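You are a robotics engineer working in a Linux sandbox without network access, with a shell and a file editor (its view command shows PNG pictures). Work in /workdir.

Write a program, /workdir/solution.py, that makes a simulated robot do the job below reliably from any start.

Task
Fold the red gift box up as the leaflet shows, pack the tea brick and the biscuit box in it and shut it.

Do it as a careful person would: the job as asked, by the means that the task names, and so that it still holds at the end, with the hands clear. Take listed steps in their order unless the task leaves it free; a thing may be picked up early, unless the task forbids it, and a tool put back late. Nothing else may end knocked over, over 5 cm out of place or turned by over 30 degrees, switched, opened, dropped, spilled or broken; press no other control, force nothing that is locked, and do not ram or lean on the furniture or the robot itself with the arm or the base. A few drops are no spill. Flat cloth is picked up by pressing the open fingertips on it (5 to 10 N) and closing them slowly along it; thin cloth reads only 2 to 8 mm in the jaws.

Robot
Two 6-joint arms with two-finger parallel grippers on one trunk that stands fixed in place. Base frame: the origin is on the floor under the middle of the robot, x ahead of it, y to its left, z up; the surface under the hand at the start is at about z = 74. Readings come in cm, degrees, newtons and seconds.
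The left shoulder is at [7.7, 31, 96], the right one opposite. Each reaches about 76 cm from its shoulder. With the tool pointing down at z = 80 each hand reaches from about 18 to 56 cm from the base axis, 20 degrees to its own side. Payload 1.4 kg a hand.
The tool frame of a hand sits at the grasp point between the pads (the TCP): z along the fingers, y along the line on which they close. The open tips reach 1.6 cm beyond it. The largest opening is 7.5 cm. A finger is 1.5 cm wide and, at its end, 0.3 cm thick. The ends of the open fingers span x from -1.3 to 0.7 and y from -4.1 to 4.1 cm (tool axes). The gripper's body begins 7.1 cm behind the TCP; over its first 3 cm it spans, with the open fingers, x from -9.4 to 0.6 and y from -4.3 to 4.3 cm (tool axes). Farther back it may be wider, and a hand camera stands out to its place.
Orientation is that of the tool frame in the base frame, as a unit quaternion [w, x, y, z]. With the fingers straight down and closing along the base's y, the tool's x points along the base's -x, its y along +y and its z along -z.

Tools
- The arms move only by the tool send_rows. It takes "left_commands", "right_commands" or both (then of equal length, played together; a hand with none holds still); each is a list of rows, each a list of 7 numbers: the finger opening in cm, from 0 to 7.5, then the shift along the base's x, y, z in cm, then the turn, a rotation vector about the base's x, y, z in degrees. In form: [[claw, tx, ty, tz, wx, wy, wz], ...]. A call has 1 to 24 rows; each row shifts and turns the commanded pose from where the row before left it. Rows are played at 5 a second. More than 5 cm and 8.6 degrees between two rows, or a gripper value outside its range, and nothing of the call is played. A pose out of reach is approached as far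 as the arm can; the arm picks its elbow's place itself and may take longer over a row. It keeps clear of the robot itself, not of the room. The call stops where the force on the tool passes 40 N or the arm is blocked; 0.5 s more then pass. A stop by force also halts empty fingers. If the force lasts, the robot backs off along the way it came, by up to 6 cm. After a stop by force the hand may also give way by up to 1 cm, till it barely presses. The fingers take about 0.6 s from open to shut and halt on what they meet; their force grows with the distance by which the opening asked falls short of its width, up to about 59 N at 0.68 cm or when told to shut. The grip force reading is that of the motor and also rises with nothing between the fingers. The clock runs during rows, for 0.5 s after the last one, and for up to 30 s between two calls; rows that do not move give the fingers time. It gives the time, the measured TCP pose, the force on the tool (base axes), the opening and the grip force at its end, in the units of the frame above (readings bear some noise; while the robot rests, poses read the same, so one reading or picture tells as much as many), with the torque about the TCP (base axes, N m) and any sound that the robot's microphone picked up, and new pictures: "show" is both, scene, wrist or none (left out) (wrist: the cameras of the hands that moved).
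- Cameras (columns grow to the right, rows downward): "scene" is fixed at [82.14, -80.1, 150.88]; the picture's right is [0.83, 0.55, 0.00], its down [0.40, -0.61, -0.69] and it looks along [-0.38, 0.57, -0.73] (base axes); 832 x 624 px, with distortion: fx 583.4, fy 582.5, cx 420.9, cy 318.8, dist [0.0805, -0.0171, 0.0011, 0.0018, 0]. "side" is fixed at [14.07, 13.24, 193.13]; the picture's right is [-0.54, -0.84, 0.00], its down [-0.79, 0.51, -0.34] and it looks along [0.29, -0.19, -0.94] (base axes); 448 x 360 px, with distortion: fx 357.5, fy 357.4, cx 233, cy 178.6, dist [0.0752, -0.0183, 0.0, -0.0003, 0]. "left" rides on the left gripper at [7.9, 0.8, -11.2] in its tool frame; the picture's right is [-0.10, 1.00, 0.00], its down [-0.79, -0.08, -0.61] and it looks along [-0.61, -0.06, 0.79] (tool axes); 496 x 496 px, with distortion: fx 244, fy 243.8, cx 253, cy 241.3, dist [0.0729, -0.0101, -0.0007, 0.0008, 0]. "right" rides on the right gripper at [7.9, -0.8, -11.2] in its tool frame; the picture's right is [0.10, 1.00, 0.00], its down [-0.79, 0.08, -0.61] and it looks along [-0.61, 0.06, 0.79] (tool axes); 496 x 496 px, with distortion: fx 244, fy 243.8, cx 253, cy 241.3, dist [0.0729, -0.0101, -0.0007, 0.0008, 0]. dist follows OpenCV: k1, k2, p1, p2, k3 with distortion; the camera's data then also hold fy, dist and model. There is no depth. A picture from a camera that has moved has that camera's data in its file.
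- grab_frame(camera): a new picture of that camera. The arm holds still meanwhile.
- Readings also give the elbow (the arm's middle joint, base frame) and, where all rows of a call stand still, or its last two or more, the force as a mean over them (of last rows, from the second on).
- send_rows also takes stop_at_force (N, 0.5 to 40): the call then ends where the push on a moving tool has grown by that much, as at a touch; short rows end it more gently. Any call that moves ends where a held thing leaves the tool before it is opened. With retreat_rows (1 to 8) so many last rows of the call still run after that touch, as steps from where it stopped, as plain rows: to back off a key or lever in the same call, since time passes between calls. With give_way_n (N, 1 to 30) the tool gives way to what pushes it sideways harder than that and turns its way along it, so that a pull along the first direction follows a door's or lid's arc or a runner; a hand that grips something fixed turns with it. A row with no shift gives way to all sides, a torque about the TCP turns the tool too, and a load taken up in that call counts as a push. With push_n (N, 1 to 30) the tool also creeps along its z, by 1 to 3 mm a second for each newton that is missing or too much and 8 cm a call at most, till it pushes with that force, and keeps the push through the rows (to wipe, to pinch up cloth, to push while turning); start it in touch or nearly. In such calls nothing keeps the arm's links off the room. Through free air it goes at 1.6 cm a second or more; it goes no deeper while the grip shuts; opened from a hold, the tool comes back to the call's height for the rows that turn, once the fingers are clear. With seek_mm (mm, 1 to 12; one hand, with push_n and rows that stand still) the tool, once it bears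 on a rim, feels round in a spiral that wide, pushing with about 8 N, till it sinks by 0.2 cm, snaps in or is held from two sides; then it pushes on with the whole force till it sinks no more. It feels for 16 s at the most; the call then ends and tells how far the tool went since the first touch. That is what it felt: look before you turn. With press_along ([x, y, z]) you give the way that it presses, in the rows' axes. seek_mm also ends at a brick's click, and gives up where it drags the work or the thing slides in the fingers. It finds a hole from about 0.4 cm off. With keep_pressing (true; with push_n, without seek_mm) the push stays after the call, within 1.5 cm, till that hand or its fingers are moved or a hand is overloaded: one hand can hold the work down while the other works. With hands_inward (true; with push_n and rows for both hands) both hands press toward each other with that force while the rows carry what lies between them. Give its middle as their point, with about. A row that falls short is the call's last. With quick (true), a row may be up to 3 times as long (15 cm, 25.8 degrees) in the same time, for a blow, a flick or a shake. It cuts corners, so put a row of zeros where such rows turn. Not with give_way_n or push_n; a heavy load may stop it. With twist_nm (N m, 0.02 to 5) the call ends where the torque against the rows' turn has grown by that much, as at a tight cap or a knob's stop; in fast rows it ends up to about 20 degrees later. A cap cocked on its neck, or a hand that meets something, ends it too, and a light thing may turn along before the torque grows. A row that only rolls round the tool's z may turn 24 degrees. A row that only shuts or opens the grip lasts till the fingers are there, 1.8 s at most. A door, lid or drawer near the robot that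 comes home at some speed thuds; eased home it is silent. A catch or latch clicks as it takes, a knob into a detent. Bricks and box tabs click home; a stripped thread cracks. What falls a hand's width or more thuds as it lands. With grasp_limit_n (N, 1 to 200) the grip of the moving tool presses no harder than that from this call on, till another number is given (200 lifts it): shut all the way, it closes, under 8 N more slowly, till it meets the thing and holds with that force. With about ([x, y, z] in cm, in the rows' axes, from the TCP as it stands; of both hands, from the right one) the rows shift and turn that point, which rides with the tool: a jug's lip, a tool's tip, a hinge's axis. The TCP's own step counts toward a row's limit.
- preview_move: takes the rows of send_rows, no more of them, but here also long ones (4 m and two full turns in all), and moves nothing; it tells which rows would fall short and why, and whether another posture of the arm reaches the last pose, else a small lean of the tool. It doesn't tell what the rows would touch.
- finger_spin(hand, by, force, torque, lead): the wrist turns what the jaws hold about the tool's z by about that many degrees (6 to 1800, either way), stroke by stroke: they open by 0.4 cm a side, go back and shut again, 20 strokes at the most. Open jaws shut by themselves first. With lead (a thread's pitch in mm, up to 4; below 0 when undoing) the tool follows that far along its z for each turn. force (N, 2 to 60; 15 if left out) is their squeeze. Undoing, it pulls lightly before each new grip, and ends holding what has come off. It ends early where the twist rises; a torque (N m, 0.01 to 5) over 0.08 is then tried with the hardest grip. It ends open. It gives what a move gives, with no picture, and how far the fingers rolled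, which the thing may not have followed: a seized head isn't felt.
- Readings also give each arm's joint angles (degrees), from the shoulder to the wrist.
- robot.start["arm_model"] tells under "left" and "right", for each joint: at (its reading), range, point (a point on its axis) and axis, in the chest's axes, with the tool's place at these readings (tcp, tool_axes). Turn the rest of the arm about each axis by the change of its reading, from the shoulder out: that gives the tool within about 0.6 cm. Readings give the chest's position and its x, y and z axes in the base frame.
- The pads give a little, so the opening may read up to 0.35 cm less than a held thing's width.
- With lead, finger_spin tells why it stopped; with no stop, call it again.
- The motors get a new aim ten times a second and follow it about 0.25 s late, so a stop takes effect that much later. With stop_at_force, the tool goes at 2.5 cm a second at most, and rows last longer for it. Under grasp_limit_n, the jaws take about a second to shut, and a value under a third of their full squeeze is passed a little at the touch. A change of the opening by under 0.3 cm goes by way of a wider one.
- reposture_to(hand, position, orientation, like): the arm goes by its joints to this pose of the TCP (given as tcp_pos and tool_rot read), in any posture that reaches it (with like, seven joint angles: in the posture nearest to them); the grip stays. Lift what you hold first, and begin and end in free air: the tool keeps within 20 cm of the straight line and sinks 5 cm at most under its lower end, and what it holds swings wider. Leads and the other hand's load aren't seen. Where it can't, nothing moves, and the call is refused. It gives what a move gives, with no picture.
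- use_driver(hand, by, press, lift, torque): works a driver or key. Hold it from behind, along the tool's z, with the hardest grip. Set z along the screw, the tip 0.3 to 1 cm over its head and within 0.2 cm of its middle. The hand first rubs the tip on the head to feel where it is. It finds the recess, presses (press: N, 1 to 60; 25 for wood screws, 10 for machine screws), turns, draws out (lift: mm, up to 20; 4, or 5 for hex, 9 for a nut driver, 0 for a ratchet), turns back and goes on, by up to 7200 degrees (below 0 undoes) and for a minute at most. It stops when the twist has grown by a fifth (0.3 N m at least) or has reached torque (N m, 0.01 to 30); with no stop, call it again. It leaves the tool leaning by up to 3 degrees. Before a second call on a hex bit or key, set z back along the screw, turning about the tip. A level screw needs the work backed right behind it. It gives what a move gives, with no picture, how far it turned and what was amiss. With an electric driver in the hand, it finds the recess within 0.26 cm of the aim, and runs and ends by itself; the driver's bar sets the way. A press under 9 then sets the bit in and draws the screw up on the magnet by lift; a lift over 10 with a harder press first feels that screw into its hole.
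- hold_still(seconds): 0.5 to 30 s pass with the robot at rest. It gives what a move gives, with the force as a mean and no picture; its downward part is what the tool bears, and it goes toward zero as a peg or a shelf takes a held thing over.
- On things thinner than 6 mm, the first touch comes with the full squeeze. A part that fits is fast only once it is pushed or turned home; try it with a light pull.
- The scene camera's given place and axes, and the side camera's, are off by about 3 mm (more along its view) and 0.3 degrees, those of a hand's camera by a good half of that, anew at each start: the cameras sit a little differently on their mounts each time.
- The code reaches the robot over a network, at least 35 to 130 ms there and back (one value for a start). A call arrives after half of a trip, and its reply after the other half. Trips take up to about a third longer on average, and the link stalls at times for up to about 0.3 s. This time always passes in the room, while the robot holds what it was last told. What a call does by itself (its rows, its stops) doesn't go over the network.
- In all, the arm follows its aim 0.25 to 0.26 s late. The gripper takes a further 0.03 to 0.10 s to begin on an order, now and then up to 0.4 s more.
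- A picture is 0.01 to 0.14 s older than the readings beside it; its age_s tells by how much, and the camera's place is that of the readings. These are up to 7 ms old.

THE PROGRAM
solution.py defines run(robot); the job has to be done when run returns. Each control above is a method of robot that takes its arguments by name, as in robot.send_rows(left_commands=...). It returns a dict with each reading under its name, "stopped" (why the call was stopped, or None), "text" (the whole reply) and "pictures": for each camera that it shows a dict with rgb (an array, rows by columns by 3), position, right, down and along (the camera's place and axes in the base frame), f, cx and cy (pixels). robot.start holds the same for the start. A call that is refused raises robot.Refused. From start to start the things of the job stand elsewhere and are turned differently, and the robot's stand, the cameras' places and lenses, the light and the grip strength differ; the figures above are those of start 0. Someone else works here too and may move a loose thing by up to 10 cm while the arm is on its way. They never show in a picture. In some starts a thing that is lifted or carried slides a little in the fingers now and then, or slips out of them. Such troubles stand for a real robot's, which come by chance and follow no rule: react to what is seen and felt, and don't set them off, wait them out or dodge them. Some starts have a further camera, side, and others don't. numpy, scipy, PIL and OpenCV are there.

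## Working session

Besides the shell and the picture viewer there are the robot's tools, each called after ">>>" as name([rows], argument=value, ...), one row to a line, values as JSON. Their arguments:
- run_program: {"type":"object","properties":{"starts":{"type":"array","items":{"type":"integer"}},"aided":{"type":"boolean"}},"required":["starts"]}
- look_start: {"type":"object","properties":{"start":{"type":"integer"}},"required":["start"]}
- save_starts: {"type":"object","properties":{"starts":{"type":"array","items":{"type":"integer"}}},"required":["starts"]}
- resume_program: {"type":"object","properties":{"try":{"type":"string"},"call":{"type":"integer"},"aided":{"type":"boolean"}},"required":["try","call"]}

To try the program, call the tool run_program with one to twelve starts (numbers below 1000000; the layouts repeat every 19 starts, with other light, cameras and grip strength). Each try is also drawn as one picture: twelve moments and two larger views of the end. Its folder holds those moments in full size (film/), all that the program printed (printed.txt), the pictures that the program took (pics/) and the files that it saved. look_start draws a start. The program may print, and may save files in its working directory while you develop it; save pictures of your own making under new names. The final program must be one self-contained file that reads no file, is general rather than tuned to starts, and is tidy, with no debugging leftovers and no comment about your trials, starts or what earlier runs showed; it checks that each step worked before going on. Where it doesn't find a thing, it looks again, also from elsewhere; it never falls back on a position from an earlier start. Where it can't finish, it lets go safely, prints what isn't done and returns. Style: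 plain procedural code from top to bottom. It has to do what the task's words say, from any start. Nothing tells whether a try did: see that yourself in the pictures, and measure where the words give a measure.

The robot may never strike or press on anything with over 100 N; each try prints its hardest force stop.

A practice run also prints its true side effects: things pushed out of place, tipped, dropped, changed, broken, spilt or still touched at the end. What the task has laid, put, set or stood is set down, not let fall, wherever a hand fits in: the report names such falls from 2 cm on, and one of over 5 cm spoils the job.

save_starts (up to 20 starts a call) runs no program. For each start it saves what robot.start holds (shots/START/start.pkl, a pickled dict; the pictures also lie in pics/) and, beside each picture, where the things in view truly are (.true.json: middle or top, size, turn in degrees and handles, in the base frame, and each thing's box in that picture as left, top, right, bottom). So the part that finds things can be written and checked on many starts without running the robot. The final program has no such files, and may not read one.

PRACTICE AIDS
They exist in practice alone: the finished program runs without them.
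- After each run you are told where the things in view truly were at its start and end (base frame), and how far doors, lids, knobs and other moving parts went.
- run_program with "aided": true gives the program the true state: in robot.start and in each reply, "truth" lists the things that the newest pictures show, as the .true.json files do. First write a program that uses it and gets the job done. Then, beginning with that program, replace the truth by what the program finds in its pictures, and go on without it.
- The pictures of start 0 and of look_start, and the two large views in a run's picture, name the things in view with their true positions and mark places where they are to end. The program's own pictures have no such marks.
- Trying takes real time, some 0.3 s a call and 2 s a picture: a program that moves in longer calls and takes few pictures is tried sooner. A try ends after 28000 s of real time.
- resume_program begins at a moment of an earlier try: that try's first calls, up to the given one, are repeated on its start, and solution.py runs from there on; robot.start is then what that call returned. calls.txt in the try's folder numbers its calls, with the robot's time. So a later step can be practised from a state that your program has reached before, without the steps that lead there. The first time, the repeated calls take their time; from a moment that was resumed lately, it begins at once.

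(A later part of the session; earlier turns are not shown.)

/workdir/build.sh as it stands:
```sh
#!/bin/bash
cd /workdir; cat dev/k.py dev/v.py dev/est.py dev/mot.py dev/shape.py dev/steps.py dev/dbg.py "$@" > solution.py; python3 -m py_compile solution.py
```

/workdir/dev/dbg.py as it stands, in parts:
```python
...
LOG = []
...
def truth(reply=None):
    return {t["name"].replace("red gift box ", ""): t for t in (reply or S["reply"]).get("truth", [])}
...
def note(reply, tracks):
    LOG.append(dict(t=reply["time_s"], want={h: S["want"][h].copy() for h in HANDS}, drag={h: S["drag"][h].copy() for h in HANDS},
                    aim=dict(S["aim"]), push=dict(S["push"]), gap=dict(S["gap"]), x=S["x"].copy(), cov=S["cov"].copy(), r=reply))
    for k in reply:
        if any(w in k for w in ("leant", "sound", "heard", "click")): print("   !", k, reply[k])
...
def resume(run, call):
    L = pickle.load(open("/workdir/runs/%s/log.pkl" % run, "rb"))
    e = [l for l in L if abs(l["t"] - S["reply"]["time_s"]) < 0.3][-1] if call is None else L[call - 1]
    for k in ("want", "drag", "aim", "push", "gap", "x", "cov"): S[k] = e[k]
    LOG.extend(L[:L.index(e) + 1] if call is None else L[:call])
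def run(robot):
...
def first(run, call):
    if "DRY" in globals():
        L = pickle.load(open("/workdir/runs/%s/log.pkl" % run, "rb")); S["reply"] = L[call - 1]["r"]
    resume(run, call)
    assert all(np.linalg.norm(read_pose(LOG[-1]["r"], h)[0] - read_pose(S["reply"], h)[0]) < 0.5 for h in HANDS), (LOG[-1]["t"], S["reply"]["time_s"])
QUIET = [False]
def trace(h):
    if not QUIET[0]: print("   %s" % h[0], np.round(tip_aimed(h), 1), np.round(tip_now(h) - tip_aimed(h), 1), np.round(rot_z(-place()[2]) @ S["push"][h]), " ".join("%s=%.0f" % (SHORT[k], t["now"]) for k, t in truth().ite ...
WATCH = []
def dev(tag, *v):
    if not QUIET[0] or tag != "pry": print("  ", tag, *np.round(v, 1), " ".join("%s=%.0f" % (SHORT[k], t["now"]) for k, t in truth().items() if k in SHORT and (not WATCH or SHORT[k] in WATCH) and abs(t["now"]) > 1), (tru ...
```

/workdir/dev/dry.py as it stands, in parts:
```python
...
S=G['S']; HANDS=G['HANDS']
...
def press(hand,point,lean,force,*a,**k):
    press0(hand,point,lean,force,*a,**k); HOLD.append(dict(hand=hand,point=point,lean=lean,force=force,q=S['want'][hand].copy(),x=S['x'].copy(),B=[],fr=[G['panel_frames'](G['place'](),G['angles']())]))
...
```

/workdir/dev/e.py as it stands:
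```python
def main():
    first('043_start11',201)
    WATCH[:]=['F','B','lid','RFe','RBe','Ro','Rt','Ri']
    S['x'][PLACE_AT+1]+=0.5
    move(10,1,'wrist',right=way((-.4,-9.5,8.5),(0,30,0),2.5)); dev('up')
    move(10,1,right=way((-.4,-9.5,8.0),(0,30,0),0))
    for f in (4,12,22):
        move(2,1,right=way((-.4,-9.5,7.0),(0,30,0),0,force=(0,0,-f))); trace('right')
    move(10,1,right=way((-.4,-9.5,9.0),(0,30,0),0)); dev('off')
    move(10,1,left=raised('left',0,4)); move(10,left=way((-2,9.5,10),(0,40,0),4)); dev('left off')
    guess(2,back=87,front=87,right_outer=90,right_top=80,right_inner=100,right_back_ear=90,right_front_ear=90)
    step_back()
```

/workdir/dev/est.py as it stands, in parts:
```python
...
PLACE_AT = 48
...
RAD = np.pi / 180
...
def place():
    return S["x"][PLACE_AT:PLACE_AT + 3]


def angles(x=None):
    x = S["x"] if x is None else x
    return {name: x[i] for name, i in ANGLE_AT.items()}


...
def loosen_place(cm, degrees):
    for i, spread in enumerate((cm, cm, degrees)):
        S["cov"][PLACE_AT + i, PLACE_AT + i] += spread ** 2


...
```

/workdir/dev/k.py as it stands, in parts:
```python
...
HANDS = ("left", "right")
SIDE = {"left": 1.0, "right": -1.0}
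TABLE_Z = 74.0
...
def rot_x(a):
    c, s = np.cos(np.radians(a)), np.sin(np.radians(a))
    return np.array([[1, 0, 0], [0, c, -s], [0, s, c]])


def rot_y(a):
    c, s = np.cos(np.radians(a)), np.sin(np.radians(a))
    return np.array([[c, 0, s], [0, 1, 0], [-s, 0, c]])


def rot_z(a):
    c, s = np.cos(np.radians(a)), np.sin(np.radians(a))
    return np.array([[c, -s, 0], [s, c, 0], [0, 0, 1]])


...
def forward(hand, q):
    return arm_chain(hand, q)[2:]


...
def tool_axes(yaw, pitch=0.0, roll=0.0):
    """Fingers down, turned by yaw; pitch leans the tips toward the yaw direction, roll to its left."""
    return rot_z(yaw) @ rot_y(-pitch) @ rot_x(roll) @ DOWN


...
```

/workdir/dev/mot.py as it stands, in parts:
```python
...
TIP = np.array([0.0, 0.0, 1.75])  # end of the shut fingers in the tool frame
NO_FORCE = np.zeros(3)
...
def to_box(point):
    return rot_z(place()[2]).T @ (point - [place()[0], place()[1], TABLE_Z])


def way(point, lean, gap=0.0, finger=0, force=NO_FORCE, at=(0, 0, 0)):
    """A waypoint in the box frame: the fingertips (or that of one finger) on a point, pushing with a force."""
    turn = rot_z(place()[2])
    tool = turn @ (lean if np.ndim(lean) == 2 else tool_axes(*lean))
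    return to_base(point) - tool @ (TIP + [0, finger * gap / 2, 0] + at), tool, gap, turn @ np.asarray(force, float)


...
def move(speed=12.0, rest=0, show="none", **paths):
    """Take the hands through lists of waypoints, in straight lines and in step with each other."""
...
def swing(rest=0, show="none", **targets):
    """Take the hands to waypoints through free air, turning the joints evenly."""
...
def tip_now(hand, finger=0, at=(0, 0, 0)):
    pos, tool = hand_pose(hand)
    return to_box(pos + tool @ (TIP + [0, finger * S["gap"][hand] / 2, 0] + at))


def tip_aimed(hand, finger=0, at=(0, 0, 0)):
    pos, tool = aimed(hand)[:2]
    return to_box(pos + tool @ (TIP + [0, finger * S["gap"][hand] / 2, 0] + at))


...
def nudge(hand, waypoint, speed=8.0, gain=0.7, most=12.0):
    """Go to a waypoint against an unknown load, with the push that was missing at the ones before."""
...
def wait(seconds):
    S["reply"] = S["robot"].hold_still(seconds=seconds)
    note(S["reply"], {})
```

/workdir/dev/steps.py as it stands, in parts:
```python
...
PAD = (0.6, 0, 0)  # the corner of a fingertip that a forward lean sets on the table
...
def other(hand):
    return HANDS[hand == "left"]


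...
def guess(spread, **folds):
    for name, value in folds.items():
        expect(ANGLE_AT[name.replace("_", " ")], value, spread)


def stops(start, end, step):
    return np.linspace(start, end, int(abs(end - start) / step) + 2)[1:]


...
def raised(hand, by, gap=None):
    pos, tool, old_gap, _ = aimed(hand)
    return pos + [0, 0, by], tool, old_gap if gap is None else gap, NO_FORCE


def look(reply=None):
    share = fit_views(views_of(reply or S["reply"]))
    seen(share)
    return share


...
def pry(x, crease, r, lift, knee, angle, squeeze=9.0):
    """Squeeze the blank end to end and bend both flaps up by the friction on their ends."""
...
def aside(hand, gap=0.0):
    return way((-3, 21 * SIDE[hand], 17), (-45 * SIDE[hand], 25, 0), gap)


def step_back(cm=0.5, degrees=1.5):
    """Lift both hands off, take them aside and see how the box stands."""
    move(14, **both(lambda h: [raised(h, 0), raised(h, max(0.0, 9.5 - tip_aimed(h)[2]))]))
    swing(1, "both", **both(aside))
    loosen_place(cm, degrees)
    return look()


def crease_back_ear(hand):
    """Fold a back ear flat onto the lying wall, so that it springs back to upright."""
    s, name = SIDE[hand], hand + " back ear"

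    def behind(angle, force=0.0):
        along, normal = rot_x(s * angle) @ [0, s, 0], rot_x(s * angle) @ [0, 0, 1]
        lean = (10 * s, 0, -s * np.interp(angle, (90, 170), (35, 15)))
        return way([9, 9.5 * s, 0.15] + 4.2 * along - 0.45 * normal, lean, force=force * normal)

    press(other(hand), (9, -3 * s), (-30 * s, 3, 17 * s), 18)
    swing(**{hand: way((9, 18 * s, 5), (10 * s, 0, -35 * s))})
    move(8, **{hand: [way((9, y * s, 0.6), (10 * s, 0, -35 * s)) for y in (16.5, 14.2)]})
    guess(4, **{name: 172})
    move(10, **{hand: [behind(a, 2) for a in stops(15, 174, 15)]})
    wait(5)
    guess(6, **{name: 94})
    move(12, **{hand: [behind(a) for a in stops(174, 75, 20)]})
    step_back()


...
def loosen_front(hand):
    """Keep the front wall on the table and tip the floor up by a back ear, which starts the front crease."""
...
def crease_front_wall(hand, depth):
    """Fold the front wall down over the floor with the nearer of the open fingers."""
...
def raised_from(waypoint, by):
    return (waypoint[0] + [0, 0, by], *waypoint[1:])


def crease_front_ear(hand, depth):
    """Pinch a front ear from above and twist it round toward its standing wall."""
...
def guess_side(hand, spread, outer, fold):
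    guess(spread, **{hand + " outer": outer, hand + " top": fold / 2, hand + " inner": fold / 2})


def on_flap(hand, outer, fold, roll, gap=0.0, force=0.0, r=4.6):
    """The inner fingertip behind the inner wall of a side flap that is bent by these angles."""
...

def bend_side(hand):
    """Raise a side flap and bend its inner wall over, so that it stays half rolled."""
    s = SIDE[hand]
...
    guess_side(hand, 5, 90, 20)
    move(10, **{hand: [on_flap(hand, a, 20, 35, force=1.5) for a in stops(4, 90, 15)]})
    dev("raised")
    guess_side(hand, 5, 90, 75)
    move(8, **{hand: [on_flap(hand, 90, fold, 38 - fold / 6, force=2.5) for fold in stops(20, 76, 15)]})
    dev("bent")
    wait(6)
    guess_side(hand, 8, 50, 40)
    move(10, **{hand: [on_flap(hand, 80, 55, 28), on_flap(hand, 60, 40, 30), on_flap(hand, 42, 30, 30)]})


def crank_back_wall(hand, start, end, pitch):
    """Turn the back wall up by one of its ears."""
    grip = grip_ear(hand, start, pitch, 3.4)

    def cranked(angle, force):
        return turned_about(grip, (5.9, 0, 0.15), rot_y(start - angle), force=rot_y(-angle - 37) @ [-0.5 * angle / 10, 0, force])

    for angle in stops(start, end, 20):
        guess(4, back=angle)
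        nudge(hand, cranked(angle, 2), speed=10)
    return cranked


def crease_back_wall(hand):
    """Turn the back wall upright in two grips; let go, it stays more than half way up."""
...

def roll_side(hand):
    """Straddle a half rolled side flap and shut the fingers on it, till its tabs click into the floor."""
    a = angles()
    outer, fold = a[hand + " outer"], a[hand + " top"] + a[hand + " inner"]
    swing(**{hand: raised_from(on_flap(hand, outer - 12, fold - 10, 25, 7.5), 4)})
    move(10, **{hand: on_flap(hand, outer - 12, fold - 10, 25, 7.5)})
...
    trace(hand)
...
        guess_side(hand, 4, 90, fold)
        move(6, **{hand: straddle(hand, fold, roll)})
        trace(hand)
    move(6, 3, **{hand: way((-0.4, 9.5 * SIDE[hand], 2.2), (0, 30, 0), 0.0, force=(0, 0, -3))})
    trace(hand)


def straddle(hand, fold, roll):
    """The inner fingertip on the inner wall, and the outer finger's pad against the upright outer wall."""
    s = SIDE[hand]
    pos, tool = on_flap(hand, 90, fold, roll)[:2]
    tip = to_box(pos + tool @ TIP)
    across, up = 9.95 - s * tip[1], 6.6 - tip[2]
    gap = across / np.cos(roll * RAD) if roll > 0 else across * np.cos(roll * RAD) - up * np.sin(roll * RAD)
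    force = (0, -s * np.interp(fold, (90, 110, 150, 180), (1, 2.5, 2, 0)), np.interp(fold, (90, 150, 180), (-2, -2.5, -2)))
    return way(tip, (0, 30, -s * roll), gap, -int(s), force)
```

>>> resume_program(try="043_start11", call=201, aided=true)

```text
start 11: the program ran to its end; ended at 437 s after 10 calls; force stops 0; side effects: none; picture: runs/044_start11/film.png
truly, at the start (base frame, cm): red gift box middle [37.1, 5.5, 74.1], turned -77.0 degrees; tea brick middle [39.8, 43.6, 75.0], turned 19.0 degrees; red gift box inside top [37.5, 5.6, 74.3], turned -77.0 degrees; biscuit box middle [48.0, -23.2, 74.9], turned -136.0 degrees; red gift box left inner wall middle [32.4, 25.1, 74.1], turned to 0.0 degrees (shut 90.0, open 0.0); red gift box left wall top middle [33.2, 21.7, 74.1], turned to 0.0 degrees (shut 90.0, open 0.0); red gift box right inner wall middle [41.7, -14.2, 74.1], turned to 0.0 degrees (shut 90.0, open 0.0); red gift box left outer wall middle [34.1, 18.2, 74.1], turned to -0.0 degrees (shut 90.0, open 0.0); red gift box left front ear middle [25.5, 15.2, 74.1], turned to -0.0 degrees (shut 90.0, open 0.0); red gift box right wall top middle [40.9, -10.8, 74.1], turned to 0.0 degrees (shut 90.0, open 0.0); red gift box right front ear middle [31.1, -8.4, 74.1], turned to -0.0 degrees (shut 90.0, open 0.0); red gift box left back ear middle [43.1, 19.4, 74.1], turned to 0.0 degrees (shut 90.0, open 0.0)
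truly, at the end (base frame, cm): red gift box middle [37.9, 11.3, 74.1], turned -89.0 degrees; tea brick middle [44.9, 45.8, 75.0], turned 0.0 degrees; red gift box inside top [38.3, 11.3, 74.3], turned -89.0 degrees; biscuit box middle [45.0, -42.6, 74.9], turned -180.0 degrees; red gift box right lid wing middle [45.3, 0.3, 86.4], turned to 0.4 degrees (shut 90.0, open 0.0); red gift box left lid wing middle [45.1, 22.5, 86.4], turned to 0.5 degrees (shut 90.0, open 0.0); red gift box right wall top middle [38.0, 1.8, 80.7], turned to 82.8 degrees (shut 90.0, open 0.0); red gift box left inner wall middle [37.8, 31.4, 75.1], turned to 11.6 degrees (shut 90.0, open 0.0); red gift box left front ear middle [34.4, 20.7, 77.4], turned to 90.9 degrees (shut 90.0, open 0.0); red gift box left wall top middle [37.8, 28.0, 74.2], turned to 4.3 degrees (shut 90.0, open 0.0); red gift box right front ear middle [34.6, 1.8, 77.4], turned to 89.5 degrees (shut 90.0, open 0.0); red gift box right outer wall middle [38.0, 1.5, 77.4], turned to 89.6 degrees (shut 90.0, open 0.0); red gift box right inner wall middle [38.0, 2.2, 77.5], turned to 96.5 degrees (shut 90.0, open 0.0); red gift box left outer wall middle [37.8, 24.4, 74.2], turned to 0.1 degrees (shut 90.0, open 0.0); red gift box right back ear middle [41.7, 1.9, 77.5], turned to 89.7 degrees (shut 90.0, open 0.0); red gift box left back ear middle [41.5, 20.8, 77.5], turned to 91.8 degrees (shut 90.0, open 0.0)
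truly, parts that move: red gift box left inner wall turns from 90 (shut) to 0 (open) degrees: 0 at the start, 0 to 11.6 on the way, 11.6 at the end; red gift box left wall top turns from 90 (shut) to 0 (open) degrees: 0 at the start, 0 to 4.3 on the way, 4.3 at the end; red gift box right inner wall turns from 90 (shut) to 0 (open) degrees: 0 at the start, 0 to 104.8 on the way, 96.5 at the end; red gift box left outer wall turns from 90 (shut) to 0 (open) degrees: -0 at the start, -0 to 0.1 on the way, 0.1 at the end; red gift box left front ear turns from 90 (shut) to 0 (open) degrees: -0 at the start, -0 to 90.9 on the way, 90.9 at the end; red gift box right wall top turns from 90 (shut) to 0 (open) degrees: 0 at the start, 0 to 98.5 on the way, 82.8 at the end; red gift box right front ear turns from 90 (shut) to 0 (open) degrees: -0 at the start, -0 to 92.3 on the way, 89.5 at the end; red gift box left back ear turns from 90 (shut) to 0 (open) degrees: 0 at the start, 0 to 91.9 on the way, 91.8 at the end
   up Rt=78 Ri=101 Ro=90 RFe=90 RBe=90 B=89 
   ! heard click, click
   r [-0.4 -9.5  7. ] [-0.4 -0.2 -0. ] [ 0.  0. -4.] Rt=80 Ri=99 Ro=90 RFe=90 RBe=90 B=89
   r [-0.4 -9.5  7. ] [-0.6 -0.1 -0.2] [  0.   0. -12.] Rt=81 Ri=99 Ro=90 RFe=90 RBe=90 B=89
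   r [-0.4 -9.5  7. ] [-1.  -0.4 -1.1] [  0.   0. -22.] Rt=83 Ri=97 Ro=90 RFe=90 RBe=90 B=89
   off Rt=83 Ri=97 Ro=90 RFe=90 RBe=90 B=89 
   left off Rt=83 Ri=96 Ro=90 RFe=90 RBe=90 F=87 
#211 look 0.70 [37.9 11.4  0.3] ([37.9, 11.3], 1.0, 0) F 89/? B 83/? LFe 86/91 LBe 91/92 Lt 15/4 Li 3/12 RFe 90/90 RBe 90/90 Ro 89/90 Rt 80/83 Ri 100/96
```

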